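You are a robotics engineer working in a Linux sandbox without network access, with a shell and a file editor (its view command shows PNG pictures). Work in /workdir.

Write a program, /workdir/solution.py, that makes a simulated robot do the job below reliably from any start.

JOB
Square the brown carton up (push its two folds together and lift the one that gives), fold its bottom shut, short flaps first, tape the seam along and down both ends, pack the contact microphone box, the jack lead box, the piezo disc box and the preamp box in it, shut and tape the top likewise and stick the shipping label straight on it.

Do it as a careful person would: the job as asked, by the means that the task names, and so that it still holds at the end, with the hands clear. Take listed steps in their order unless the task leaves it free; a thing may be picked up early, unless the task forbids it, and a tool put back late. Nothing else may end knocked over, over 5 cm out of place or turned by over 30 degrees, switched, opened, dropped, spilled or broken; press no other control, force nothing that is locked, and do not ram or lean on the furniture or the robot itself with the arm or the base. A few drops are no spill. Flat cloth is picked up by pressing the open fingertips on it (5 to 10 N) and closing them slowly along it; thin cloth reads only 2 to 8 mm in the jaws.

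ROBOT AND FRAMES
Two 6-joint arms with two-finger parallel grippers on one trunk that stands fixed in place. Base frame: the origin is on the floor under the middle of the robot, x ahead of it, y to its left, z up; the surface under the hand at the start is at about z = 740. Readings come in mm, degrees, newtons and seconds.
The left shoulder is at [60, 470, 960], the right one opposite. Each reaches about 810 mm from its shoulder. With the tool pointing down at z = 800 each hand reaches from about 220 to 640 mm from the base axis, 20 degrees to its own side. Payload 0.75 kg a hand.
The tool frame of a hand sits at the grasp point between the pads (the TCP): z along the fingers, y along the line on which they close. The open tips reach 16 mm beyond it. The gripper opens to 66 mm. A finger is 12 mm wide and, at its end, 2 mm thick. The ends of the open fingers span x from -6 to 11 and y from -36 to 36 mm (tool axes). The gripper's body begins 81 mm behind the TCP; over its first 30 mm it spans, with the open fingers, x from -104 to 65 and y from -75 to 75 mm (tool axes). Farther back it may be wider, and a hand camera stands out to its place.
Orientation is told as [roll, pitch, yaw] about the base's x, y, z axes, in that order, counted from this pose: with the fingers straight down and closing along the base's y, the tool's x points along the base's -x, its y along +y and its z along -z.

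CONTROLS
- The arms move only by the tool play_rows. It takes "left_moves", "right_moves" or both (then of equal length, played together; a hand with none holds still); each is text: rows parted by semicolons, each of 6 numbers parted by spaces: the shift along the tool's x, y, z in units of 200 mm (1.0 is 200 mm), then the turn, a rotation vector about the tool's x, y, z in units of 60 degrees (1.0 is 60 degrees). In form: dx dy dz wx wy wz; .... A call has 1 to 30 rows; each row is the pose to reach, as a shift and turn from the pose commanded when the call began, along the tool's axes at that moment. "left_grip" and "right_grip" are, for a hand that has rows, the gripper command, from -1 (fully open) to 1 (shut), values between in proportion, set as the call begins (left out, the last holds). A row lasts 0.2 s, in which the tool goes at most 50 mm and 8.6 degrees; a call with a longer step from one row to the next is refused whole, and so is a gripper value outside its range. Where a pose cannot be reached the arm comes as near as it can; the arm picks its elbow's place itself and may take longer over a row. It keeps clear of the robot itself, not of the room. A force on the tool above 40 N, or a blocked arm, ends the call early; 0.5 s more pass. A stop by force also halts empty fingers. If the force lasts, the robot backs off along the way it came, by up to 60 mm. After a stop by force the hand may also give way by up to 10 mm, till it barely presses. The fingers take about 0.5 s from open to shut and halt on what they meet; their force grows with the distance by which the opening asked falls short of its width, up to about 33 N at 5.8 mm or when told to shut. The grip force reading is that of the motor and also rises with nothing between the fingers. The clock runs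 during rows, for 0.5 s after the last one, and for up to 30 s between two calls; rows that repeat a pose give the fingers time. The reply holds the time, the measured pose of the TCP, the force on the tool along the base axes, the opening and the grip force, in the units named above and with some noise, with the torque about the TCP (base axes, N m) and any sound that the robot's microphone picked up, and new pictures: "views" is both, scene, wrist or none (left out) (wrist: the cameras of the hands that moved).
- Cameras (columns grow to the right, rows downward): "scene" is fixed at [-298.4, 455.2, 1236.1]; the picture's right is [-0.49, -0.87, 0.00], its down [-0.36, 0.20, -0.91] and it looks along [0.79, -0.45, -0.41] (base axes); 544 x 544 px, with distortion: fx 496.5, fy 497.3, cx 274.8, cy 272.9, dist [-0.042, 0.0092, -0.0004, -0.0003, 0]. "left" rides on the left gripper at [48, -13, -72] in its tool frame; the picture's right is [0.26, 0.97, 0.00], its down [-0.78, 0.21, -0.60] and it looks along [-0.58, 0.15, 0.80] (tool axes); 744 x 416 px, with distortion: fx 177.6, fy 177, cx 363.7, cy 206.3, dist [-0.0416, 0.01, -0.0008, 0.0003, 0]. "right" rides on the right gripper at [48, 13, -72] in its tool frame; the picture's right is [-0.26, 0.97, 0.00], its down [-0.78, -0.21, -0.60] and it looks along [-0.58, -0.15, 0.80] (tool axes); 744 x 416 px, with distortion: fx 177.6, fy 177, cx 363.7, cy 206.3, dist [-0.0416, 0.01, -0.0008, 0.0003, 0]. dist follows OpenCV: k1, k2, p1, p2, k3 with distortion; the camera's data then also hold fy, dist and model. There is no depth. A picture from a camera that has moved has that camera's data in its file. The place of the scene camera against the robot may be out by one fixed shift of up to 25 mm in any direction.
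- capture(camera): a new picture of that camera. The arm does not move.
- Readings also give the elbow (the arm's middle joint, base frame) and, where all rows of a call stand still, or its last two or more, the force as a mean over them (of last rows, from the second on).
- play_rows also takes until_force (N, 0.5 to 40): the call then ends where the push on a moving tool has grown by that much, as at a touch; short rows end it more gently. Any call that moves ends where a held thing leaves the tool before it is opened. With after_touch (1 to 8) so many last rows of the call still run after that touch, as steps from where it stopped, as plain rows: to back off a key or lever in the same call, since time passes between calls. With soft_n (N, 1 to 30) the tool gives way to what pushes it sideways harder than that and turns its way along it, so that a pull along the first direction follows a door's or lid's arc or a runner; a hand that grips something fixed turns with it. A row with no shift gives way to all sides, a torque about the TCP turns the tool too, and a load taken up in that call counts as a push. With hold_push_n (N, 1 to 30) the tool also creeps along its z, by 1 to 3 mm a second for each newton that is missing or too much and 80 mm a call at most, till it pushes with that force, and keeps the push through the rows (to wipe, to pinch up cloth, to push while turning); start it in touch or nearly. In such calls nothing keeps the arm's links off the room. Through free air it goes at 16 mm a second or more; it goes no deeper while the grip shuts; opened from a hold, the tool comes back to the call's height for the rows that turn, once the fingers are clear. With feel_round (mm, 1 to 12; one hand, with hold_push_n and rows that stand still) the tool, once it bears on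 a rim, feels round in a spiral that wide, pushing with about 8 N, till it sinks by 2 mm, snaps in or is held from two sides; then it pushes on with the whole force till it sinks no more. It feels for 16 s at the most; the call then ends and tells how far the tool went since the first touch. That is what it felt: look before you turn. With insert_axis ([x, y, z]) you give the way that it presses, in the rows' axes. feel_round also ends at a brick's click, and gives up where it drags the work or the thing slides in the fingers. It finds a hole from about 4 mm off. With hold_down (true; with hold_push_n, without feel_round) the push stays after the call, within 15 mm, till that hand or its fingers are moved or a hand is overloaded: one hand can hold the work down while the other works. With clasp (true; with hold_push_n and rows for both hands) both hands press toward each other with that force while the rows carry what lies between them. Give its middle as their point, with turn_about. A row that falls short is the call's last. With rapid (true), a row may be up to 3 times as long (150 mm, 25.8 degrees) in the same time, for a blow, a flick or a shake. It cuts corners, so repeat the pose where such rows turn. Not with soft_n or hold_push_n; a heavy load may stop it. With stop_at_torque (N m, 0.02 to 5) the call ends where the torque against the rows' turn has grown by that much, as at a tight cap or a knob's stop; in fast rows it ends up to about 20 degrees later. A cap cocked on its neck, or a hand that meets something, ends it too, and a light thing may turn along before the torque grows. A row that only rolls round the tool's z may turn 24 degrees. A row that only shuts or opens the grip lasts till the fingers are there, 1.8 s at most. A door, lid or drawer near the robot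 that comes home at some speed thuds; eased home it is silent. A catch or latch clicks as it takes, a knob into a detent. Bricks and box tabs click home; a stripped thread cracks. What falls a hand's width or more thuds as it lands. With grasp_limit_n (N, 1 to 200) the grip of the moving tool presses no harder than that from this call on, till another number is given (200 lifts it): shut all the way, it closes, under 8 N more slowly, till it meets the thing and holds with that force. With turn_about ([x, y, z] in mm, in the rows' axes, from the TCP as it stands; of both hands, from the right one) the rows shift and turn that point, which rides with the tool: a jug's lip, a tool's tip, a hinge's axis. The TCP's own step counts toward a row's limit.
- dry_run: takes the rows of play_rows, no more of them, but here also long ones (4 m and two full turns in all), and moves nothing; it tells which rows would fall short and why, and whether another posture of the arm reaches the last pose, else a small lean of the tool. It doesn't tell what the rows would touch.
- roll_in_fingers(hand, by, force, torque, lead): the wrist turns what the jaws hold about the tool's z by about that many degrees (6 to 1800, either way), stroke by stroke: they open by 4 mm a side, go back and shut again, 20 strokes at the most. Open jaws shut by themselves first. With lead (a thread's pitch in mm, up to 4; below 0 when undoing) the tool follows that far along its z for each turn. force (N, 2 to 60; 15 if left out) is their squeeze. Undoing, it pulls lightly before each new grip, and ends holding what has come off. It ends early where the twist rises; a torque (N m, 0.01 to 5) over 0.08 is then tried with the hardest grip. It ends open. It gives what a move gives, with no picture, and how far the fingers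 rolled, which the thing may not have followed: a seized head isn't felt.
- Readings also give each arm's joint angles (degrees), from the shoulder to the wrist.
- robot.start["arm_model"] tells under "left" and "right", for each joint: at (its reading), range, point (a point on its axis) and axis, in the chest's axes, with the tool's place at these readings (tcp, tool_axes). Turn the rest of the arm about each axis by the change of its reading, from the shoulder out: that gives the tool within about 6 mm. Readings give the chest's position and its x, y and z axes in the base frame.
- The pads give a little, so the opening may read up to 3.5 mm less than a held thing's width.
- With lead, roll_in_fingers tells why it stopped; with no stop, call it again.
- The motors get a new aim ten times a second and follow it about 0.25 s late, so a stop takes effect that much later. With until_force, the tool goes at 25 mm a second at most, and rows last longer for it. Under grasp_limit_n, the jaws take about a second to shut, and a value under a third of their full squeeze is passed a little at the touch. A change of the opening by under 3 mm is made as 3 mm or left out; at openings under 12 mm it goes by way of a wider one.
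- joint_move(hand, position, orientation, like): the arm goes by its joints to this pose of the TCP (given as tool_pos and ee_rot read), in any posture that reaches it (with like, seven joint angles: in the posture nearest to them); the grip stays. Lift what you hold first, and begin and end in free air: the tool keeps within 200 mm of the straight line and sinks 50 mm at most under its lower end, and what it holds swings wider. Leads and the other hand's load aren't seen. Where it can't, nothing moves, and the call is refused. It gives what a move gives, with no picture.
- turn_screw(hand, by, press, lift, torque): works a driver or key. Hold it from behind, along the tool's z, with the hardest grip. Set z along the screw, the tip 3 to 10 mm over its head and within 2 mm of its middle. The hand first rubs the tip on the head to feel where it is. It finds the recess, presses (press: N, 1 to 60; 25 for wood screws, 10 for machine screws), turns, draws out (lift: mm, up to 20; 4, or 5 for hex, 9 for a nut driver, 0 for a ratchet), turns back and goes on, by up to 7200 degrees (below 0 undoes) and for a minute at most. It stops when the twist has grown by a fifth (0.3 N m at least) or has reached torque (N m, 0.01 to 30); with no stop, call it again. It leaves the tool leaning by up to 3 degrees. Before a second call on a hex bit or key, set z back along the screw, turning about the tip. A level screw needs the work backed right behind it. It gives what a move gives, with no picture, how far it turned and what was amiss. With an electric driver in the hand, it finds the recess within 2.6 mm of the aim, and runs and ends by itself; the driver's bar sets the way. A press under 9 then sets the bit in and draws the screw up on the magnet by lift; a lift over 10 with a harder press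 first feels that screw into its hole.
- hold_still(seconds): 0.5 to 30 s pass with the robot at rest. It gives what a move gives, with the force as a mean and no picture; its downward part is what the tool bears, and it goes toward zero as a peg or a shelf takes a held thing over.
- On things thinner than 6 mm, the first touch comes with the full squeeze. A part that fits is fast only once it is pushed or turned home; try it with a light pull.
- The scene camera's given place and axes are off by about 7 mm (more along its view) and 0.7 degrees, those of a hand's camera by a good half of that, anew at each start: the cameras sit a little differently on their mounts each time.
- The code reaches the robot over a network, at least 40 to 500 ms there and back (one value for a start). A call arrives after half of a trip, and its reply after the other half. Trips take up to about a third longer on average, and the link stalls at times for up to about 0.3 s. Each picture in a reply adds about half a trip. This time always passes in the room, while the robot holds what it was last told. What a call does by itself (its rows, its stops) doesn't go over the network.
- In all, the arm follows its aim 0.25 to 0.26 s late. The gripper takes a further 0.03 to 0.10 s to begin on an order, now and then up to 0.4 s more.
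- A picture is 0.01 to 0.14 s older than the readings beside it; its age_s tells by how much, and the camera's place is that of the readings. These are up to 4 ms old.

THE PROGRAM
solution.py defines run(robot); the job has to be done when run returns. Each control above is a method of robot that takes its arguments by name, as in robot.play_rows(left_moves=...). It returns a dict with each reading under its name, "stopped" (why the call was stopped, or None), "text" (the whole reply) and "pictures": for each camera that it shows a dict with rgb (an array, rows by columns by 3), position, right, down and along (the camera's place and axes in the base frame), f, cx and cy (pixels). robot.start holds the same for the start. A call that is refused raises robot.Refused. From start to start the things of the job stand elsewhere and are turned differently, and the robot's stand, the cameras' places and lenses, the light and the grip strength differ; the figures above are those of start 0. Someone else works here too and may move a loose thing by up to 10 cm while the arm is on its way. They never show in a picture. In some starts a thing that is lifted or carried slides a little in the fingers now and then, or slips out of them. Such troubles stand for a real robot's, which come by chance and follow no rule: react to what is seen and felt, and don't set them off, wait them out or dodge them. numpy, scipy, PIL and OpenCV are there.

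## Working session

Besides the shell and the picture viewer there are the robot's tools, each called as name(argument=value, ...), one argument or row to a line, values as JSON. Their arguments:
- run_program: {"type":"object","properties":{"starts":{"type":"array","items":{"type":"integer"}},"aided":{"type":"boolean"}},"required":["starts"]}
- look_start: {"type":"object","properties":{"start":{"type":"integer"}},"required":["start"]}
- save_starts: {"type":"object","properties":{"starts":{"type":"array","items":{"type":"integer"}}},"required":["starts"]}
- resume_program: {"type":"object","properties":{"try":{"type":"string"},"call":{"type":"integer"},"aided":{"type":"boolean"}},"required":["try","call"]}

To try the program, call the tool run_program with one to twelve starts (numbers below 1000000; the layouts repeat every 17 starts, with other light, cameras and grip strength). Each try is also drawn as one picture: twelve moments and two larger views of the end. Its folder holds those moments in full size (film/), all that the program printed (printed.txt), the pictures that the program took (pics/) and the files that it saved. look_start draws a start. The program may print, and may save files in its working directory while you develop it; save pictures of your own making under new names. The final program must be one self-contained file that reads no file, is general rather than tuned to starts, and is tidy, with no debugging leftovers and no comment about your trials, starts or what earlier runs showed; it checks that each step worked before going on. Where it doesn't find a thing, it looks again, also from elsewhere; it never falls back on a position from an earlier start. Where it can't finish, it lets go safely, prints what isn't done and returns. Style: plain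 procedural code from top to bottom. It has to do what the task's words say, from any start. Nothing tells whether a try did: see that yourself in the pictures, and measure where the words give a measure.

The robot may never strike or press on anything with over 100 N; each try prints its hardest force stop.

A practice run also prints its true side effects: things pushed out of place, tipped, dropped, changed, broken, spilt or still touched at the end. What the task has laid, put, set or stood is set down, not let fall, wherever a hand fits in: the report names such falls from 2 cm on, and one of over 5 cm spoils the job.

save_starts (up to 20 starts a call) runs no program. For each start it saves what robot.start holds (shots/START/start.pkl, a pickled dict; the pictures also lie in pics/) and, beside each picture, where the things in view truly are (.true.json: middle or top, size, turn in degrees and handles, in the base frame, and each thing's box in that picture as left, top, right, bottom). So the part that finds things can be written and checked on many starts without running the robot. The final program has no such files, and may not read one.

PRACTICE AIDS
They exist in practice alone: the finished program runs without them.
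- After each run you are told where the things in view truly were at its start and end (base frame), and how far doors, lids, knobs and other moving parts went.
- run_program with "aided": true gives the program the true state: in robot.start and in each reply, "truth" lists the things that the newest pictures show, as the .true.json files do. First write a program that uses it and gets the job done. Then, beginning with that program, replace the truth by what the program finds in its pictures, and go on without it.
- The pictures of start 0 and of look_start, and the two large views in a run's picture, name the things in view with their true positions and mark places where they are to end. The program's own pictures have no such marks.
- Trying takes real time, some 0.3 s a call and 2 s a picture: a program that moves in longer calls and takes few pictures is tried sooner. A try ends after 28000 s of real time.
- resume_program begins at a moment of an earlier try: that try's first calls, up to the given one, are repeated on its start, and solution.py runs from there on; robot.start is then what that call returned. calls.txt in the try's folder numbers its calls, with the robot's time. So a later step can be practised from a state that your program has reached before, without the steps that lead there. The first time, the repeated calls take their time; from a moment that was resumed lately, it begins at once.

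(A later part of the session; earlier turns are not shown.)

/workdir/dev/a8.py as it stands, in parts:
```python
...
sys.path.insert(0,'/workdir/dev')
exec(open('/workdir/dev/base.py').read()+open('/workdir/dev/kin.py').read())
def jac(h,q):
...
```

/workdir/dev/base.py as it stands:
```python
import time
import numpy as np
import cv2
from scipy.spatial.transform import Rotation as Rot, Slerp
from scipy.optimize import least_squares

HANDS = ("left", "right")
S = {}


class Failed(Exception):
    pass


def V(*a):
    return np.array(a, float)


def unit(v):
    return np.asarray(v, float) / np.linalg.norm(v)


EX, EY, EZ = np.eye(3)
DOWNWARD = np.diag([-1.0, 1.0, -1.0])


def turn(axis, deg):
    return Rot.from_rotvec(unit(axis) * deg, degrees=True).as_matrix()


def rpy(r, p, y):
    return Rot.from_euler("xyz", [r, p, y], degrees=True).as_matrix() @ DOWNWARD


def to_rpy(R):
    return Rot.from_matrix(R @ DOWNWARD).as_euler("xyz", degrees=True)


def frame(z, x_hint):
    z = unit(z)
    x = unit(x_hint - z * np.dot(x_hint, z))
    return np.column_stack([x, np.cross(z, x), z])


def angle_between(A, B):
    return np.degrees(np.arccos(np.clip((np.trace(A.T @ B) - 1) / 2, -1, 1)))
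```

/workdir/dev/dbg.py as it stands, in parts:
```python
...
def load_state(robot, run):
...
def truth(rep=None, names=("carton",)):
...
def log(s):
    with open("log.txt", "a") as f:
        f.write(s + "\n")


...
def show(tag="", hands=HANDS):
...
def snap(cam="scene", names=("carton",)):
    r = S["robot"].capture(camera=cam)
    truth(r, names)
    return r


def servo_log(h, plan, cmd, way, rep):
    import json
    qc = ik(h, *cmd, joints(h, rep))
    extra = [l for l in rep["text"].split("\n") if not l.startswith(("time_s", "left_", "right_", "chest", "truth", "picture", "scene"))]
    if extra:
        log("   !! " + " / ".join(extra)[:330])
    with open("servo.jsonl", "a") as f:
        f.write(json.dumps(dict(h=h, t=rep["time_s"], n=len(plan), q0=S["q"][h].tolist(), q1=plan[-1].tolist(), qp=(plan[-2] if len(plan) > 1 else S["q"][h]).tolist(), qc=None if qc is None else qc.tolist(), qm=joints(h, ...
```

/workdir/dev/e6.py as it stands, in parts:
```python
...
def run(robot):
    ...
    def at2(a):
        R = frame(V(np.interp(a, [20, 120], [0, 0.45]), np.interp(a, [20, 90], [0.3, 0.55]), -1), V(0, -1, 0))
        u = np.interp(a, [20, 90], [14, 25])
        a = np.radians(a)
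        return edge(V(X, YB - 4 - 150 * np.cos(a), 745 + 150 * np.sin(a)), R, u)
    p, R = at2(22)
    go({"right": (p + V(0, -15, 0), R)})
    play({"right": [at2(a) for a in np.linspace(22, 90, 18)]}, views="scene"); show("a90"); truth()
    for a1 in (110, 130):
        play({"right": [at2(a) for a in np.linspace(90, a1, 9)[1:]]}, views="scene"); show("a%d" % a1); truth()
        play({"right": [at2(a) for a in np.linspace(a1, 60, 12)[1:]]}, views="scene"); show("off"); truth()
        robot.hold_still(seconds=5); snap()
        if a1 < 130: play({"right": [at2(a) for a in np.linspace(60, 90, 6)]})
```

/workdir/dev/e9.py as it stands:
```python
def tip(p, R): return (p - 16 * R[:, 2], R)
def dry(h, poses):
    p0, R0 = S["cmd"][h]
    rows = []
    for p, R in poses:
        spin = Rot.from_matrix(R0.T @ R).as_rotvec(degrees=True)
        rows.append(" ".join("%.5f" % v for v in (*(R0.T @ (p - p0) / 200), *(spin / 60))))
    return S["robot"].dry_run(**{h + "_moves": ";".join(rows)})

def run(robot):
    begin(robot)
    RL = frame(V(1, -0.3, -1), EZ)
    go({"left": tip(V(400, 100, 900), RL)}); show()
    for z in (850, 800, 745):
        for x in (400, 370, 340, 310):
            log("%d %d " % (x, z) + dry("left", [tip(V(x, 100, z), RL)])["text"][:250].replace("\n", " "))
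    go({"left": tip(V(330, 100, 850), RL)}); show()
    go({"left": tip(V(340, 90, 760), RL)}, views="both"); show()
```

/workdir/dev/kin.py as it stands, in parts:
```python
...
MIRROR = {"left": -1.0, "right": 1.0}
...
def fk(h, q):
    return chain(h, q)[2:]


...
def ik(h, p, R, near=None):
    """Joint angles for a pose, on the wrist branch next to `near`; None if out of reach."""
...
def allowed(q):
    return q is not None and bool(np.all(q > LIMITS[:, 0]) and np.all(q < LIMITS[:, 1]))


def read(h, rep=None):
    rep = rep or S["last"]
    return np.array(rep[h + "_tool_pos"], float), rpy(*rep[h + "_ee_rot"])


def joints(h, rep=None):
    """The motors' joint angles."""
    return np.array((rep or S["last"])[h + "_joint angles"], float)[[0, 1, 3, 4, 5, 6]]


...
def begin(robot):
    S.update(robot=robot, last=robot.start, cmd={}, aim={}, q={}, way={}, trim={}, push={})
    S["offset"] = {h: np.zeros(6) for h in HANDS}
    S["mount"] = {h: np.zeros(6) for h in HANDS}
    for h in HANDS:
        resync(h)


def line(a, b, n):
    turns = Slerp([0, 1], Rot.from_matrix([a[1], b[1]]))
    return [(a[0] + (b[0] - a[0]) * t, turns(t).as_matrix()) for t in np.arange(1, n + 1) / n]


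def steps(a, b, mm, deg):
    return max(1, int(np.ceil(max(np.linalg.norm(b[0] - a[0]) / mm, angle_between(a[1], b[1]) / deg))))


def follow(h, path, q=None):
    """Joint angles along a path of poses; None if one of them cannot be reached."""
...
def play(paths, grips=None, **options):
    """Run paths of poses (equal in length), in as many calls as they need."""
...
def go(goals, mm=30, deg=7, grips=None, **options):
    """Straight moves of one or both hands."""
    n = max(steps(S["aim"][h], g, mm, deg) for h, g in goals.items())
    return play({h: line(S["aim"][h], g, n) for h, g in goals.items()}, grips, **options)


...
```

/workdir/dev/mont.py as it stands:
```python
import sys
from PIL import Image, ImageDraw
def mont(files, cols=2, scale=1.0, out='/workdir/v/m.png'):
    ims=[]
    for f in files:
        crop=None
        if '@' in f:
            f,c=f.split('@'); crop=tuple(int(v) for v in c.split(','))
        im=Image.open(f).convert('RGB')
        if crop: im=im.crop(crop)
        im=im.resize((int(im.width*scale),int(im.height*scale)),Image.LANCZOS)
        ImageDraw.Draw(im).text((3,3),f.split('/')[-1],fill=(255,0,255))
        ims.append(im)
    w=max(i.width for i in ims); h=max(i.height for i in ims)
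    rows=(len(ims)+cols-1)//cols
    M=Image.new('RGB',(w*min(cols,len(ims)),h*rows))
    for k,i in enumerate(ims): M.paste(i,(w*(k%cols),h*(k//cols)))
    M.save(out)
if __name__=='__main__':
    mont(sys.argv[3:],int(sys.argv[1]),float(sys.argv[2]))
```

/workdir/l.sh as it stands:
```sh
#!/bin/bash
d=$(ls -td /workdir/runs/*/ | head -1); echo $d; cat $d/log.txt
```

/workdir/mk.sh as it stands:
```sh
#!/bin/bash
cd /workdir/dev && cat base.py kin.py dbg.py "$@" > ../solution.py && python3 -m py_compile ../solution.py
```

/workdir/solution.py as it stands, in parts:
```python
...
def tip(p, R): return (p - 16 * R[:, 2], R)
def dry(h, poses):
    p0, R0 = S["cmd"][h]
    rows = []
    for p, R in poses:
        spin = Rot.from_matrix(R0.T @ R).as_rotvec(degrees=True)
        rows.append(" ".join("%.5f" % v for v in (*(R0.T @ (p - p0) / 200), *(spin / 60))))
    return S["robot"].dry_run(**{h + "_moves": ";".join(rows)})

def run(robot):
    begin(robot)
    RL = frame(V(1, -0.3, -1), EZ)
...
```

resume_program(
  try="runs/013_start2",
  call=1,
)

```text
start 2: the program crashed; ended at 3 s after 0 calls; force stops 0; side effects: none; picture: runs/017_start2/film.png
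truly, at the start (base frame, mm): contact microphone box middle [626.0, 345.0, 767.0], turned 122.0 degrees; brown carton inside top [432.0, 85.0, 818.0], turned -90.0 degrees; jack lead box middle [378.0, 418.0, 765.0], turned 158.0 degrees; piezo disc box middle [503.0, 290.0, 763.0], turned -22.0 degrees; preamp box middle [370.0, 242.0, 762.0], turned 78.0 degrees; shipping label middle [504.0, -426.0, 815.0], turned -98.0 degrees; brown carton back bottom flap middle [388.0, -65.0, 751.0], turned to 0.0 degrees (shut 90.0, open 0.0); brown carton front bottom flap middle [388.0, 85.0, 742.0], turned to 0.0 degrees (shut 90.0, open 0.0); brown carton left bottom flap middle [392.0, 115.0, 748.0], turned to 0.0 degrees (shut 90.0, open 0.0); order board middle [503.0, 354.0, 744.0], turned -93.0 degrees; brown carton back wall middle [475.0, -65.0, 751.0], turned to 178.0 degrees (shut 90.0, open 0.0); brown carton left wall middle [475.0, 115.0, 748.0], turned to 2.0 degrees (shut 90.0, open 0.0); brown carton left top flap middle [557.0, 115.0, 748.0], turned to 0.0 degrees (shut 90.0, open 0.0); brown carton back top flap middle [561.0, -65.0, 751.0], turned to 0.0 degrees (shut 90.0, open 0.0); brown carton front top flap middle [561.0, 85.0, 742.0], turned to 0.0 degrees (shut 90.0, open 0.0); red tape gun middle [498.0, -258.0, 769.0], turned 6.0 degrees
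truly, at the end (base frame, mm): contact microphone box middle [626.0, 345.0, 767.0], turned 122.0 degrees; brown carton inside top [432.0, 85.0, 818.0], turned -90.0 degrees; jack lead box middle [378.0, 418.0, 765.0], turned 158.0 degrees; piezo disc box middle [503.0, 290.0, 763.0], turned -22.0 degrees; preamp box middle [370.0, 242.0, 762.0], turned 78.0 degrees; shipping label middle [504.0, -426.0, 815.0], turned -98.0 degrees; red tape gun middle [498.0, -258.0, 769.0], turned 6.0 degrees; label feeder middle [530.0, -430.0, 777.0], turned -98.0 degrees; brown carton right wall middle [475.0, -95.0, 744.0], turned to 2.0 degrees (shut 90.0, open 0.0); brown carton right bottom flap middle [392.0, -95.0, 744.0], turned to -0.0 degrees (shut 90.0, open 0.0); brown carton back wall middle [475.0, -65.0, 751.0], turned to 178.0 degrees (shut 90.0, open 0.0); brown carton back bottom flap middle [388.0, -65.0, 751.0], turned to 0.0 degrees (shut 90.0, open 0.0); brown carton back top flap middle [561.0, -65.0, 751.0], turned to 0.0 degrees (shut 90.0, open 0.0); order board middle [503.0, 354.0, 744.0], turned -93.0 degrees; brown carton left bottom flap middle [392.0, 115.0, 748.0], turned to 0.0 degrees (shut 90.0, open 0.0); brown carton left wall middle [475.0, 115.0, 748.0], turned to 2.0 degrees (shut 90.0, open 0.0)
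truly, parts that move: brown carton back bottom flap turns from 90 (shut) to 0 (open) degrees: 0 at the start, 0 to 0 on the way, 0 at the end; brown carton front bottom flap turns from 90 (shut) to 0 (open) degrees: 0 at the start, 0 to 0 on the way, 0 at the end; brown carton left bottom flap turns from 90 (shut) to 0 (open) degrees: 0 at the start, 0 to 0 on the way, 0 at the end; brown carton back wall turns from 90 (shut) to 0 (open) degrees: 178 at the start, 178 to 178 on the way, 178 at the end; brown carton left wall turns from 90 (shut) to 0 (open) degrees: 2 at the start, 2 to 2 on the way, 2 at the end; brown carton left top flap turns from 90 (shut) to 0 (open) degrees: 0 at the start, 0 to 0 on the way, 0 at the end; brown carton back top flap turns from 90 (shut) to 0 (open) degrees: 0 at the start, 0 to 0 on the way, 0 at the end; brown carton front top flap turns from 90 (shut) to 0 (open) degrees: 0 at the start, 0 to 0 on the way, 0 at the end
Traceback (most recent call last):
  File "solution.py", line 316, in run
    go({"left": tip(V(400, 100, 900), RL)}); show()
    ~~^^^^^^^^^^^^^^^^^^^^^^^^^^^^^^^^^^^^^
  File "solution.py", line 211, in go
    return play({h: line(S["aim"][h], g, n) for h, g in goals.items()}, grips, **options)
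  File "solution.py", line 197, in play
    raise Failed("the %s arm cannot reach %s" % (h, np.round(paths[h][-1][0])))
<run_path>.Failed: the left arm cannot reach [389. 103. 911.]
```

```bash
cd /workdir && ./l.sh | cut -c1-330
```

```text
/workdir/runs/017_start2/cat: /workdir/runs/017_start2//log.txt: No such file or directory
```

```bash
cd /workdir && cat >> dev/kin.py <<'EOF'


def postures(h, pose):
    """Both wrist branches for a pose, as far as they lie within the joint limits."""
    q = ik(h, *pose)
    if q is None:
        return []
    both = [(b + 180) % 360 - 180 for b in (q, q * V(1, 1, 1, 1, -1, 1) + V(0, 0, 0, 180, 0, 180))]
    return [b for b in both if allowed(b - S["offset"][h])]


def posture_for(h, poses):
    """The posture at the first pose from which straight moves lead through all the others."""
    path = [poses[0]]
    for a, b in zip(poses, poses[1:]):
        path += line(a, b, steps(a, b, 25, 8))
    good = [q for q in postures(h, poses[0]) if follow(h, path, q) is not None]
    if not good:
        raise Failed("the %s arm has no posture for %s" % (h, np.round(poses[0][0])))
    return min(good, key=lambda q: np.abs(q - S["q"][h]).sum() + 100 * (q[4] * S["q"][h][4] < 0))


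def joint_line(h, a, b, n=None):
    """Joint angles from a to b in n steps, or in as many as the speed limits need."""
    if n is None:
        poses = [fk(h, a + (b - a) * t) for t in np.linspace(0, 1, 21)]
        mm = max(np.linalg.norm(u[0] - v[0]) for u, v in zip(poses, poses[1:]))
        deg = max(angle_between(u[1], v[1]) for u, v in zip(poses, poses[1:]))
        n = int(np.ceil(max(20 * mm / 36, 20 * deg / 7, np.abs(b - a).max() / 8, 1)))
    return [a + (b - a) * t for t in np.arange(1, n + 1) / n]


def swing(goals, grips=None, **options):
    """Joint-space moves through free air to the given joint angles."""
    n = max(len(joint_line(h, S["q"][h], q)) for h, q in goals.items())
    return play_plans({h: joint_line(h, S["q"][h], q, n) for h, q in goals.items()}, grips, **options)
EOF
python3 - <<'EOF'
s=open('/workdir/dev/kin.py').read()
s=s.replace('''            raise Failed("the %s arm cannot reach %s" % (h, np.round(paths[h][-1][0])))
    n = len(next(iter(plans.values())))
''','''            raise Failed("the %s arm cannot reach %s" % (h, np.round(paths[h][-1][0])))
    return play_plans(plans, grips, **options)


def play_plans(plans, grips=None, **options):
    n = len(next(iter(plans.values())))
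''')
open('/workdir/dev/kin.py','w').write(s)
s=open('/workdir/dev/e9.py').read()
s=s[:s.index('def run')]+'''def run(robot):
    begin(robot)
    RL = frame(V(1, -0.3, -1), EZ)
    q = posture_for("left", [tip(V(400, 100, 900), RL), tip(V(340, 90, 760), RL)])
    log(str(q.round()))
    swing({"left": q}); show(); log(str(joints("left")))
    for z in (850, 800, 745):
        for x in (400, 370, 340, 310):
            log("%d %d " % (x, z) + dry("left", [tip(V(x, 100, z), RL)])["text"][:250].replace("\\n", " "))
    go({"left": tip(V(330, 100, 850), RL)}); show()
    go({"left": tip(V(340, 90, 760), RL)}, views="both"); show()
'''
open('/workdir/dev/e9.py','w').write(s)
EOF
./mk.sh e9.py
```

```text
(no output)
```

resume_program(
  try="runs/013_start2",
  call=1,
)

```text
start 2: the program ran to its end; ended at 15 s after 16 calls; force stops 0; side effects: none; picture: runs/018_start2/film.png
truly, at the start (base frame, mm): contact microphone box middle [626.0, 345.0, 767.0], turned 122.0 degrees; brown carton inside top [432.0, 85.0, 818.0], turned -90.0 degrees; jack lead box middle [378.0, 418.0, 765.0], turned 158.0 degrees; piezo disc box middle [503.0, 290.0, 763.0], turned -22.0 degrees; preamp box middle [370.0, 242.0, 762.0], turned 78.0 degrees; shipping label middle [504.0, -426.0, 815.0], turned -98.0 degrees; brown carton back bottom flap middle [388.0, -65.0, 751.0], turned to 0.0 degrees (shut 90.0, open 0.0); brown carton front bottom flap middle [388.0, 85.0, 742.0], turned to 0.0 degrees (shut 90.0, open 0.0); brown carton left bottom flap middle [392.0, 115.0, 748.0], turned to 0.0 degrees (shut 90.0, open 0.0); order board middle [503.0, 354.0, 744.0], turned -93.0 degrees; brown carton back wall middle [475.0, -65.0, 751.0],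 turned to 178.0 degrees (shut 90.0, open 0.0); brown carton left wall middle [475.0, 115.0, 748.0], turned to 2.0 degrees (shut 90.0, open 0.0); brown carton left top flap middle [557.0, 115.0, 748.0], turned to 0.0 degrees (shut 90.0, open 0.0); brown carton back top flap middle [561.0, -65.0, 751.0], turned to 0.0 degrees (shut 90.0, open 0.0); brown carton front top flap middle [561.0, 85.0, 742.0], turned to 0.0 degrees (shut 90.0, open 0.0); red tape gun middle [498.0, -258.0, 769.0], turned 6.0 degrees
truly, at the end (base frame, mm): brown carton middle [475.0, 85.0, 742.0], turned -90.0 degrees; contact microphone box middle [626.0, 345.0, 767.0], turned 122.0 degrees; brown carton inside top [432.0, 85.0, 818.0], turned -90.0 degrees; jack lead box middle [378.0, 418.0, 765.0], turned 158.0 degrees; piezo disc box middle [503.0, 290.0, 763.0], turned -22.0 degrees; preamp box middle [370.0, 242.0, 762.0], turned 78.0 degrees; shipping label middle [504.0, -426.0, 815.0], turned -98.0 degrees; red tape gun middle [498.0, -258.0, 769.0], turned 6.0 degrees; brown carton left bottom flap middle [392.0, 115.0, 748.0], turned to 0.0 degrees (shut 90.0, open 0.0); brown carton front bottom flap middle [388.0, 85.0, 742.0], turned to 0.0 degrees (shut 90.0, open 0.0); brown carton left wall middle [475.0, 115.0, 748.0], turned to 2.0 degrees (shut 90.0, open 0.0); label feeder middle [530.0, -430.0, 777.0], turned -98.0 degrees; brown carton back bottom flap middle [388.0, -65.0, 751.0], turned to 0.0 degrees (shut 90.0, open 0.0); brown carton right wall middle [475.0, -95.0, 744.0], turned to 2.0 degrees (shut 90.0, open 0.0); brown carton right bottom flap middle [392.0, -95.0, 744.0], turned to -0.0 degrees (shut 90.0, open 0.0); brown carton back wall middle [475.0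, -65.0, 751.0], turned to 178.0 degrees (shut 90.0, open 0.0)
truly, parts that move: brown carton back bottom flap turns from 90 (shut) to 0 (open) degrees: 0 at the start, 0 to 0 on the way, 0 at the end; brown carton front bottom flap turns from 90 (shut) to 0 (open) degrees: 0 at the start, 0 to 0 on the way, 0 at the end; brown carton left bottom flap turns from 90 (shut) to 0 (open) degrees: 0 at the start, 0 to 0 on the way, 0 at the end; brown carton back wall turns from 90 (shut) to 0 (open) degrees: 178 at the start, 178 to 178 on the way, 178 at the end; brown carton left wall turns from 90 (shut) to 0 (open) degrees: 2 at the start, 2 to 2 on the way, 2 at the end; brown carton left top flap turns from 90 (shut) to 0 (open) degrees: 0 at the start, 0 to 0 on the way, 0 at the end; brown carton back top flap turns from 90 (shut) to 0 (open) degrees: 0 at the start, 0 to 0 on the way, 0 at the end; brown carton front top flap turns from 90 (shut) to 0 (open) degrees: 0 at the start, 0 to 0 on the way, 0 at the end
```

```bash
cd /workdir && ./l.sh | cut -c1-330
```

```text
/workdir/runs/018_start2/
[ 60.  16. 112. -65.  33. -86.]
   !! left joints allow a turn about the tool's z of: [140.0, -200.0]
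   !! left joints allow a turn about the tool's z of: [90.0, -260.0]
 t=10.9  | l [389,104,908] off [0,0,-3] F [0,-2,3] w 65.9 | r [455,-273,856] off [-1,0,-2] F [-2,-1,2] w 65.9
[ 59.7  16.3 111.8 -66.1  33.  -85.7]
400 850 every row is in reach
370 850 every row is in reach
340 850 every row is in reach
310 850 every row is in reach
400 800 every row is in reach
370 800 every row is in reach
340 800 left hand would fall short: row 1 (row 1: the arm would meet the robot's body; short by 14.0 mm and 0.0 degrees; no clear posture reaches the last pose from here; it does with the tool turned by [-10.0, -8.0, -8.0] degrees about the base axes)
310 800 left hand would fall short: row 1 (row 1: the arm would meet the robot's body; short by 37.0 mm and 0.0 degrees; no clear posture reaches the last pose from here; it does with the tool turned by [4.0, 14.0, 0.0] degrees about the base axes)
400 745 every row is in reach
370 745 every row is in reach
340 745 left hand would fall short: row 1 (row 1: the arm would meet the robot's body; short by 16.0 mm and 0.0 degrees; no clear posture reaches the last pose from here; it does with the tool turned by [-10.0, -8.0, -8.0] degrees about the base axes)
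310 745 left hand would fall short: row 1 (row 1: the arm would meet the robot's body; short by 73.0 mm and 0.0 degrees; no clear posture reaches the last pose from here)
   !! left joints allow a turn about the tool's z of: [110.0, -230.0]
 t=13.4  | l [321,104,858] off [2,1,-3] F [1,-1,3] w 65.9 | r [455,-273,856] off [-1,0,-2] F [-1,-1,2] w 65.9
   !! left hand out of reach, approached as far as the arm can: row 2 (row 2: the arm would meet the robot's body; short by 24.0 mm and 0.0 degrees) / left joints allow a turn about the tool's z of: [120.0, -230.0]
 t=14.4  | l [324,101,839] off [0,0,0] F [-2,5,4] w 65.9 | r [455,-273,856] off [-1,0,-2] F [-2,0,3] w 65.9
```

```bash
cd /workdir && python3 - <<'EOF'
s=open('/workdir/dev/dbg.py').read()
s=s.replace('''"truth", "picture", "scene"))]''','''"truth", "picture", "scene")) and "joints allow" not in l]''')
s+='''

def dry(h, poses):
    p0, R0 = S["cmd"][h]
    rows = []
    for p, R in poses:
        spin = Rot.from_matrix(R0.T @ R).as_rotvec(degrees=True)
        rows.append(" ".join("%.5f" % v for v in (*(R0.T @ (p - p0) / 200), *(spin / 60))))
    return S["robot"].dry_run(**{h + "_moves": ";".join(rows)})
'''
open('/workdir/dev/dbg.py','w').write(s)
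EOF
cat > dev/e9.py <<'EOF'
import re
def run(robot):
    begin(robot)
    for name, d in [("down", V(0.01, 0, -1)), ("rad45", V(0.6, -0.8, -1)), ("fwd45", V(1, 0, -1)), ("rad0", V(0.6, -0.8, 0)), ("fwd0", V(1, 0, 0.01)), ("side0", V(0, -1, 0))]:
        R = frame(d, -EX if name == "down" else -EZ)
        for y in (300, 150, 0):
            out = []
            for z in (800, 850, 900, 940, 980, 1020):
                a = V(380, y, z) + 200 * R[:, 2]; b = V(60, y, z) + 200 * R[:, 2]
                t = dry("left", [(a, R), (b, R)])["text"]
                m = re.findall(r"row (\d): ([^;]*); short by ([\d.]+) mm and ([\d.]+)", t)
                out.append("ok" if not m else "+".join("%s%s%d" % ("" if r == "2" else "R1", "" if "body" in w else "(" + w[:14] + ")", (60 if r == "2" else 380) + float(s)) for r, w, s, g in m))
            log("%s y=%d: %s" % (name, y, " ".join(out)))
EOF
./mk.sh e9.py
```

```text
(no output)
```

resume_program(
  try="runs/013_start2",
  call=1,
)

```text
start 2: the program ran to its end; ended at 14 s after 108 calls; force stops 0; side effects: none; picture: runs/019_start2/film.png
truly, at the start (base frame, mm): contact microphone box middle [626.0, 345.0, 767.0], turned 122.0 degrees; brown carton inside top [432.0, 85.0, 818.0], turned -90.0 degrees; jack lead box middle [378.0, 418.0, 765.0], turned 158.0 degrees; piezo disc box middle [503.0, 290.0, 763.0], turned -22.0 degrees; preamp box middle [370.0, 242.0, 762.0], turned 78.0 degrees; shipping label middle [504.0, -426.0, 815.0], turned -98.0 degrees; brown carton back bottom flap middle [388.0, -65.0, 751.0], turned to 0.0 degrees (shut 90.0, open 0.0); brown carton front bottom flap middle [388.0, 85.0, 742.0], turned to 0.0 degrees (shut 90.0, open 0.0); brown carton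 left bottom flap middle [392.0, 115.0, 748.0], turned to 0.0 degrees (shut 90.0, open 0.0); order board middle [503.0, 354.0, 744.0], turned -93.0 degrees; brown carton back wall middle [475.0, -65.0, 751.0], turned to 178.0 degrees (shut 90.0, open 0.0); brown carton left wall middle [475.0, 115.0, 748.0], turned to 2.0 degrees (shut 90.0, open 0.0); brown carton left top flap middle [557.0, 115.0, 748.0], turned to 0.0 degrees (shut 90.0, open 0.0); brown carton back top flap middle [561.0, -65.0, 751.0], turned to 0.0 degrees (shut 90.0, open 0.0); brown carton front top flap middle [561.0, 85.0, 742.0], turned to 0.0 degrees (shut 90.0, open 0.0); red tape gun middle [498.0, -258.0, 769.0], turned 6.0 degrees
truly, at the end (base frame, mm): contact microphone box middle [626.0, 345.0, 767.0], turned 122.0 degrees; brown carton inside top [432.0, 85.0, 818.0], turned -90.0 degrees; jack lead box middle [378.0, 418.0, 765.0], turned 158.0 degrees; piezo disc box middle [503.0, 290.0, 763.0], turned -22.0 degrees; preamp box middle [370.0, 242.0, 762.0], turned 78.0 degrees; shipping label middle [504.0, -426.0, 815.0], turned -98.0 degrees; red tape gun middle [498.0, -258.0, 769.0], turned 6.0 degrees; label feeder middle [530.0, -430.0, 777.0], turned -98.0 degrees; brown carton right wall middle [475.0, -95.0, 744.0], turned to 2.0 degrees (shut 90.0, open 0.0); brown carton right bottom flap middle [392.0, -95.0, 744.0], turned to -0.0 degrees (shut 90.0, open 0.0); brown carton back wall middle [475.0, -65.0, 751.0], turned to 178.0 degrees (shut 90.0, open 0.0); brown carton back bottom flap middle [388.0, -65.0, 751.0], turned to 0.0 degrees (shut 90.0, open 0.0); brown carton back top flap middle [561.0, -65.0, 751.0], turned to 0.0 degrees (shut 90.0, open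 0.0); order board middle [503.0, 354.0, 744.0], turned -93.0 degrees; brown carton left bottom flap middle [392.0, 115.0, 748.0], turned to 0.0 degrees (shut 90.0, open 0.0); brown carton left wall middle [475.0, 115.0, 748.0], turned to 2.0 degrees (shut 90.0, open 0.0)
truly, parts that move: brown carton back bottom flap turns from 90 (shut) to 0 (open) degrees: 0 at the start, 0 to 0 on the way, 0 at the end; brown carton front bottom flap turns from 90 (shut) to 0 (open) degrees: 0 at the start, 0 to 0 on the way, 0 at the end; brown carton left bottom flap turns from 90 (shut) to 0 (open) degrees: 0 at the start, 0 to 0 on the way, 0 at the end; brown carton back wall turns from 90 (shut) to 0 (open) degrees: 178 at the start, 178 to 178 on the way, 178 at the end; brown carton left wall turns from 90 (shut) to 0 (open) degrees: 2 at the start, 2 to 2 on the way, 2 at the end; brown carton left top flap turns from 90 (shut) to 0 (open) degrees: 0 at the start, 0 to 0 on the way, 0 at the end; brown carton back top flap turns from 90 (shut) to 0 (open) degrees: 0 at the start, 0 to 0 on the way, 0 at the end; brown carton front top flap turns from 90 (shut) to 0 (open) degrees: 0 at the start, 0 to 0 on the way, 0 at the end
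```

```bash
cd /workdir && ./l.sh | cut -c1-330
```

```text
/workdir/runs/019_start2/
down y=300: (the arm can't )274 (the arm can't )230 237 239 200 187
down y=150: 206 204 237 237 200 186
down y=0: R1(joint 2 at its)423 R1(joint 2 at its)391 236 238 199 186
rad45 y=300: (joint 6 at its)313 (joint 6 at its)279 (joint 6 at its)233 (joint 6 at its)210 (joint 6 at its)201 (joint 4, 6 at )185
rad45 y=150: R1(the arm can't )483 R1(the arm can't )449 (joint 4, 6 at )291 (joint 4, 6 at )291 (the arm can't )310 ok
rad45 y=0: R1(joint 2 at its)422 R1(joint 2 at its)392 199 172 123 ok
fwd45 y=300: (joint 6 at its)290 (joint 6 at its)245 (joint 6 at its)164 137 ok ok
fwd45 y=150: 201 192 161 137 ok ok
fwd45 y=0: R1(joint 2 at its)418 R1(joint 2 at its)390 136 138 ok ok
rad0 y=300: R1(the arm can't )539 R1(the arm can't )513 R1(the arm can't )489 (joint 6 at its)246 (joint 6 at its)223 (joint 6 at its)211
rad0 y=150: R1(the arm can't )572 R1(the arm can't )548 R1(the arm can't )526 R1(the arm can't )510 R1(the arm can't )496 R1(the arm can't )478
rad0 y=0: R1(joint 2, 6 at )410 R1(joint 2, 4, 6 )388 ok ok ok ok
fwd0 y=300: (joint 6 at its)313 (joint 6 at its)266 (joint 6 at its)187 ok ok ok
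fwd0 y=150: 199 188 ok ok ok ok
fwd0 y=0: R1(joint 2 at its)407 R1(joint 2 at its)387 ok ok ok ok
side0 y=300: (joint 6 at its)306 (joint 6 at its)266 (joint 6 at its)205 (joint 6 at its)129 (joint 6 at its)94 (joint 6 at its)79
side0 y=150: 251 236 (joint 6 at its)118 (joint 6 at its)105 (joint 6 at its)95 (joint 4, 6 at )73
side0 y=0: R1(joint 2 at its)407 R1(joint 2 at its)386 (joint 4, 6 at )74 (joint 4, 6 at )74 (joint 4, 6 at )73 (joint 4, 6 at )73
```

```bash
cd /workdir
python3 - <<'EOF'
s=open('/workdir/dev/e6.py').read()
a=s.index('    go({"left": tip(V(330, 100, 850)'); b=s.index('    X = 470')
s=s[:a]+'''    poses = [tip(V(345, 100, 880), RL), tip(V(362, 85, 830), RL), tip(V(360, 80, 752), RL), tip(V(374, 75, 750), RL), tip(V(374, 75, 741), RL)]
    swing({"left": posture_for("left", poses)})
    for p in poses[1:]:
        go({"left": p}, mm=15)
    show("pin"); snap("left")
'''+s[b:]
s=s.replace("for a1 in (110, 130):","for a1 in (110, 130):")
open('/workdir/dev/e6.py','w').write(s)
EOF
./mk.sh e6.py
```

```text
(no output)
```

resume_program(
  try="runs/011_start2",
  call=13,
  aided=true,
)

```text
start 2: the program ran to its end; ended at 67 s after 23 calls; force stops 0; side effects: pk carton left bottom is still touched; picture: runs/020_start2/film.png
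truly, at the start (base frame, mm): contact microphone box middle [626.0, 345.0, 767.0], turned 122.0 degrees; brown carton inside top [432.0, 85.0, 818.0], turned -90.0 degrees; jack lead box middle [378.0, 418.0, 765.0], turned 158.0 degrees; piezo disc box middle [503.0, 290.0, 763.0], turned -22.0 degrees; preamp box middle [370.0, 242.0, 762.0], turned 78.0 degrees; shipping label middle [504.0, -426.0, 815.0], turned -98.0 degrees; brown carton back bottom flap middle [388.0, -65.0, 751.0], turned to 0.0 degrees (shut 90.0, open 0.0); brown carton front bottom flap middle [388.0, 85.0, 742.0], turned to 0.0 degrees (shut 90.0, open 0.0); brown carton left bottom flap middle [392.0, 115.0, 748.0], turned to 0.0 degrees (shut 90.0, open 0.0); order board middle [503.0, 354.0, 744.0], turned -93.0 degrees; brown carton back wall middle [475.0, -65.0, 751.0], turned to 178.0 degrees (shut 90.0, open 0.0); brown carton left wall middle [475.0, 115.0, 748.0], turned to 2.0 degrees (shut 90.0, open 0.0); brown carton left top flap middle [557.0, 115.0, 748.0], turned to 0.0 degrees (shut 90.0, open 0.0); brown carton back top flap middle [561.0, -65.0, 751.0], turned to 0.0 degrees (shut 90.0, open 0.0); brown carton front top flap middle [561.0, 85.0, 742.0], turned to 0.0 degrees (shut 90.0, open 0.0); red tape gun middle [498.0, -258.0, 769.0], turned 6.0 degrees
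truly, at the end (base frame, mm): brown carton middle [500.0, 78.0, 742.0], turned -93.0 degrees; contact microphone box middle [626.0, 345.0, 767.0], turned 122.0 degrees; brown carton inside top [458.0, 81.0, 818.0], turned -93.0 degrees; jack lead box middle [378.0, 418.0, 765.0], turned 158.0 degrees; piezo disc box middle [503.0, 290.0, 763.0], turned -22.0 degrees; preamp box middle [369.0, 241.0, 762.0], turned 78.0 degrees; shipping label middle [504.0, -426.0, 815.0], turned -98.0 degrees; brown carton front bottom flap middle [414.0, 83.0, 742.0], turned to -0.0 degrees (shut 90.0, open 0.0); brown carton left bottom flap middle [420.0, 113.0, 748.0], turned to 0.5 degrees (shut 90.0, open 0.0); brown carton back wall middle [491.0, -71.0, 751.0], turned to 178.0 degrees (shut 90.0, open 0.0); brown carton back bottom flap middle [405.0, -66.0, 751.0], turned to 0.0 degrees (shut 90.0, open 0.0); brown carton left wall middle [502.0, 108.0, 748.0], turned to 2.0 degrees (shut 90.0, open 0.0); brown carton back top flap middle [578.0, -76.0, 751.0], turned to 0.0 degrees (shut 90.0, open 0.0); red tape gun middle [498.0, -258.0, 769.0], turned 6.0 degrees; brown carton left top flap middle [584.0, 104.0, 748.0], turned to 0.0 degrees (shut 90.0, open 0.0); brown carton front top flap middle [586.0, 73.0, 742.0], turned to 0.0 degrees (shut 90.0, open 0.0)
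truly, parts that move: brown carton back bottom flap turns from 90 (shut) to 0 (open) degrees: 0 at the start, 0 to 0 on the way, 0 at the end; brown carton front bottom flap turns from 90 (shut) to 0 (open) degrees: 0 at the start, 0 to 0.4 on the way, -0 at the end; brown carton left bottom flap turns from 90 (shut) to 0 (open) degrees: 0 at the start, 0 to 0.5 on the way, 0.5 at the end; brown carton back wall turns from 90 (shut) to 0 (open) degrees: 178 at the start, 120.6 to 178 on the way, 178 at the end; brown carton left wall turns from 90 (shut) to 0 (open) degrees: 2 at the start, 2 to 59.4 on the way, 2 at the end; brown carton left top flap turns from 90 (shut) to 0 (open) degrees: 0 at the start, 0 to 0 on the way, 0 at the end; brown carton back top flap turns from 90 (shut) to 0 (open) degrees: 0 at the start, 0 to 0 on the way, 0 at the end; brown carton front top flap turns from 90 (shut) to 0 (open) degrees: 0 at the start, 0 to 0 on the way, 0 at the end
state /workdir/runs/011_start2/state_00018.5.pkl time 18.5
```

```bash
cd /workdir && ./l.sh | cut -c1-250 | tail -n +7
```

```text
pin t=37.8  | l [369,75,758] off [7,-3,6] F [-5,7,14] w 0.0 | r [440,-183,811] off [-2,-1,-4] F [5,5,-3] w 0.0
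   truth: Kb=0 Kw=178 brown carton [499, 79, 742] yaw -93.0 tilt 0 fb=-0 lb=0 lw=2 rb=0 rt=-0 rw=2
a90 t=43.4  | l [370,75,758] off [7,-3,6] F [-3,5,12] w 0.0 | r [472,-19,884] off [-1,2,-1] F [-7,-7,0] w 0.0
   truth: Kb=0 Kt=0 Kw=178 brown carton [500, 79, 742] yaw -93.0 tilt 0 fb=-0 lb=0 lw=2 rb=0 rt=-0 rw=2
a110 t=45.6  | l [370,75,758] off [7,-3,6] F [-4,5,11] w 0.0 | r [473,31,873] off [-1,1,-3] F [-9,-10,1] w 0.0
   truth: Kb=0 Kw=178 brown carton [500, 79, 742] yaw -93.0 tilt 0 fb=-0 ft=0 lb=0 lt=0 lw=2 rb=0 rw=2
off t=48.5  | l [370,74,758] off [7,-4,6] F [-3,4,12] w 0.0 | r [468,-99,862] off [-4,0,-7] F [8,6,-4] w 0.0
   truth: Kb=0 Kt=0 Kw=178 brown carton [500, 79, 742] yaw -93.0 tilt 0 fb=-0 lb=0 lw=2 rb=0 rt=-0 rw=2
   truth: Kb=0 Kt=0 Kw=178 brown carton [500, 79, 742] yaw -93.0 tilt 0 fb=-0 lb=0 lw=2 rb=0 rt=-0 rw=2
a130 t=58.3  | l [370,75,758] off [7,-4,5] F [-3,4,11] w 0.0 | r [473,75,849] off [-1,0,-1] F [-9,-11,0] w 0.0
   truth: Kb=0 Kw=178 brown carton [500, 78, 742] yaw -93.0 tilt 0 fb=-0 ft=0 lb=0 lt=0 lw=2 rb=0 rw=2
off t=61.1  | l [370,75,758] off [7,-4,6] F [-4,4,11] w 0.0 | r [469,-100,861] off [-2,-1,-7] F [9,7,-4] w 0.0
   truth: Kb=0 Kt=0 Kw=178 brown carton [500, 78, 742] yaw -93.0 tilt 0 fb=-0 lb=0 lw=2 rb=0 rt=-0 rw=2
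   truth: Kb=0 Kt=0 Kw=178 brown carton [500, 78, 742] yaw -93.0 tilt 0 fb=-0 lb=0 lw=2 rb=0 rt=-0 rw=2
```

```bash
cd /workdir && cat > dev/e6.py <<'EOF'
def edge(p, R, up=0): return (p - R @ V(-6, 0, 16 - up), R)
def tip(p, R): return (p - 16 * R[:, 2], R)
def sind(a): return np.sin(np.radians(a))
def cosd(a): return np.cos(np.radians(a))

def run(robot):
    load_state(robot, "011_start2")
    X = 442
    def at(th, be, yb, tl, tr):
        RL = frame(V(0, -sind(tl), -cosd(tl)), EY)
        RR = frame(V(0, sind(tr), -cosd(tr)), -EY)
        return {"left": edge(V(X, yb - 2 + 210 * cosd(be), 743 + 210 * sind(be)), RL),
                "right": edge(V(X, yb - 4 - 150 * cosd(th - be), 747 + 150 * sind(th - be)), RR, 12)}
    keys = np.array([(16, 0, -16, 21, -6), (30, 0, -16, 21, 0), (55, 0, -70, 28, 15), (95, 18, -100, 52, 25), (128, 33, -100, 60, 28), (112, 12, -105, 60, 28), (92, 0, -105, 50, 28)], float)
    for k, f in zip(range(1, 7), (8, 1, 0, 0, 0, 0)):
        ps = [at(*(keys[k - 1] + (keys[k] - keys[k - 1]) * t)) for t in np.linspace(0, 1, 13)[1:]]
        play({h: [p[h] for p in ps] for h in HANDS}, push={"left": V(0, -f, 0), "right": V(0, f, 0)}, views="scene"); show("k%d" % k); truth()
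    go({h: (S["aim"][h][0] + V(0, -MIRROR[h] * 45, 15), S["aim"][h][1]) for h in HANDS}, mm=8, views="scene"); show("off"); truth()
    robot.hold_still(seconds=10); snap()
EOF
./mk.sh e6.py
```

```text
(no output)
```

resume_program(
  try="runs/011_start2",
  call=13,
  aided=true,
)

```text
start 2: the program ran to its end; ended at 50 s after 9 calls; force stops 0; side effects: none; picture: runs/021_start2/film.png
truly, at the start (base frame, mm): contact microphone box middle [626.0, 345.0, 767.0], turned 122.0 degrees; brown carton inside top [432.0, 85.0, 818.0], turned -90.0 degrees; jack lead box middle [378.0, 418.0, 765.0], turned 158.0 degrees; piezo disc box middle [503.0, 290.0, 763.0], turned -22.0 degrees; preamp box middle [370.0, 242.0, 762.0], turned 78.0 degrees; shipping label middle [504.0, -426.0, 815.0], turned -98.0 degrees; brown carton back bottom flap middle [388.0, -65.0, 751.0], turned to 0.0 degrees (shut 90.0, open 0.0); brown carton front bottom flap middle [388.0, 85.0, 742.0], turned to 0.0 degrees (shut 90.0, open 0.0); brown carton left bottom flap middle [392.0, 115.0, 748.0], turned to 0.0 degrees (shut 90.0, open 0.0); order board middle [503.0, 354.0, 744.0], turned -93.0 degrees; brown carton back wall middle [475.0, -65.0, 751.0], turned to 178.0 degrees (shut 90.0, open 0.0); brown carton left wall middle [475.0, 115.0, 748.0], turned to 2.0 degrees (shut 90.0, open 0.0); brown carton left top flap middle [557.0, 115.0, 748.0], turned to 0.0 degrees (shut 90.0, open 0.0); brown carton back top flap middle [561.0, -65.0, 751.0], turned to 0.0 degrees (shut 90.0, open 0.0); brown carton front top flap middle [561.0, 85.0, 742.0], turned to 0.0 degrees (shut 90.0, open 0.0); red tape gun middle [498.0, -258.0, 769.0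], turned 6.0 degrees
truly, at the end (base frame, mm): brown carton middle [538.0, -17.0, 742.0], turned -66.0 degrees; contact microphone box middle [626.0, 345.0, 767.0], turned 122.0 degrees; brown carton inside top [499.0, -34.0, 819.0], turned -66.0 degrees; jack lead box middle [378.0, 418.0, 765.0], turned 158.0 degrees; piezo disc box middle [503.0, 290.0, 763.0], turned -22.0 degrees; preamp box middle [369.0, 241.0, 762.0], turned 78.0 degrees; shipping label middle [504.0, -426.0, 815.0], turned -98.0 degrees; brown carton back bottom flap middle [502.0, -147.0, 855.0], turned to -1.9 degrees (shut 90.0, open 0.0); brown carton right bottom flap middle [527.0, -193.0, 799.0], turned to 5.4 degrees (shut 90.0, open 0.0); brown carton back wall middle [580.0, -112.0, 853.0], turned to 134.0 degrees (shut 90.0, open 0.0); brown carton left wall middle [515.0, 32.0, 799.0], turned to 46.0 degrees (shut 90.0, open 0.0); brown carton left bottom flap middle [440.0, -1.0, 799.0], turned to -0.1 degrees (shut 90.0, open 0.0); brown carton left top flap middle [591.0, 66.0, 799.0], turned to 0.0 degrees (shut 90.0, open 0.0); red tape gun middle [498.0, -258.0, 769.0], turned 6.0 degrees; brown carton front bottom flap middle [459.0, -52.0, 743.0], turned to 1.2 degrees (shut 90.0, open 0.0); order board middle [503.0, 354.0, 744.0], turned -93.0 degrees
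truly, parts that move: brown carton back bottom flap turns from 90 (shut) to 0 (open) degrees: 0 at the start, -1.9 to 0 on the way, -1.9 at the end; brown carton front bottom flap turns from 90 (shut) to 0 (open) degrees: 0 at the start, -1 to 1.2 on the way, 1.2 at the end; brown carton left bottom flap turns from 90 (shut) to 0 (open) degrees: 0 at the start, -0.1 to 0.8 on the way, -0.1 at the end; brown carton back wall turns from 90 (shut) to 0 (open) degrees: 178 at the start, 91.2 to 178 on the way, 134 at the end; brown carton left wall turns from 90 (shut) to 0 (open) degrees: 2 at the start, 2 to 88.8 on the way, 46 at the end; brown carton left top flap turns from 90 (shut) to 0 (open) degrees: 0 at the start, 0 to 0 on the way, 0 at the end; brown carton back top flap turns from 90 (shut) to 0 (open) degrees: 0 at the start, 0 to 0 on the way, 0 at the end; brown carton front top flap turns from 90 (shut) to 0 (open) degrees: 0 at the start, 0 to 2.3 on the way, 1.2 at the end
state /workdir/runs/011_start2/state_00018.5.pkl time 18.5
```

```bash
cd /workdir && ./l.sh | cut -c1-250; P=$(ls -td runs/*/ | head -1)pics; python3 dev/mont.py 3 1.5 $(ls $P/*_scene.png | tail -7 | head -6 | sed 's/$/@100,120,440,330/')
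```

```text
/workdir/runs/021_start2/
k1 t=21.6  | l [445,199,757] off [3,-4,1] F [-5,11,3] w 0.0 | r [446,-154,825] off [4,2,-1] F [8,-2,-1] w 0.0
   truth: Kb=0 Kw=150 brown carton [481, 88, 742] yaw -90.0 tilt 0 fb=0 lb=0 lw=30 rb=0 rt=-0 rw=30
k2 t=24.7  | l [453,159,757] off [11,9,3] F [-7,8,9] w 0.0 | r [444,-172,867] off [2,-5,-6] F [9,2,0] w 0.0
   truth: Kb=0 Kw=135 brown carton [484, 44, 746] yaw -93.0 tilt 2 fb=0 lb=0 lt=0 lw=45 rb=0 rt=-0 rw=45
k3 t=27.8  | l [445,119,805] off [3,5,-8] F [5,-1,-4] w 0.0 | r [444,-151,890] off [2,-6,-4] F [9,2,0] w 0.0
   truth: Kb=0 Kt=0 Kw=91 brown carton [479, 7, 770] yaw -91.0 tilt 15 fb=0 lb=0 lt=0 lw=89 rb=0 rt=-0 rw=89
k4 t=30.8  | l [445,95,853] off [3,4,-7] F [2,-1,-5] w 0.0 | r [444,-101,897] off [2,-3,0] F [-7,-5,1] w 0.0
   truth: Kb=-1 Kw=120 brown carton [528, 0, 805] yaw -68.0 tilt 30 fb=-1 ft=2 lb=1 lt=0 lw=60 rb=5 rw=60
k5 t=33.9  | l [443,113,790] off [1,-2,0] F [-5,2,4] w 0.0 | r [442,-90,894] off [0,0,-2] F [-7,-5,0] w 0.0
   truth: Kb=-2 Kw=134 brown carton [538, -17, 742] yaw -66.0 tilt 0 fb=1 ft=1 lb=-0 lt=0 lw=46 rb=5 rw=46
k6 t=37.0  | l [444,119,755] off [2,0,6] F [-14,13,20] w 0.0 | r [440,-111,890] off [-2,0,-7] F [9,6,-2] w 0.0
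   truth: Kb=-2 Kw=134 brown carton [538, -17, 742] yaw -66.0 tilt 0 fb=1 ft=1 lb=-0 lt=0 lw=46 rb=5 rw=46
off t=38.8  | l [439,164,758] off [-3,0,-6] F [6,-4,-7] w 0.0 | r [440,-156,908] off [-2,0,-5] F [8,5,-2] w 0.0
   truth: Kb=-2 Kw=134 brown carton [538, -17, 742] yaw -66.0 tilt 0 fb=1 lb=-0 lt=0 lw=46 rb=5 rw=46
   truth: Kb=-2 Kw=134 brown carton [538, -17, 742] yaw -66.0 tilt 0 fb=1 lb=-0 lt=0 lw=46 rb=5 rw=46
```

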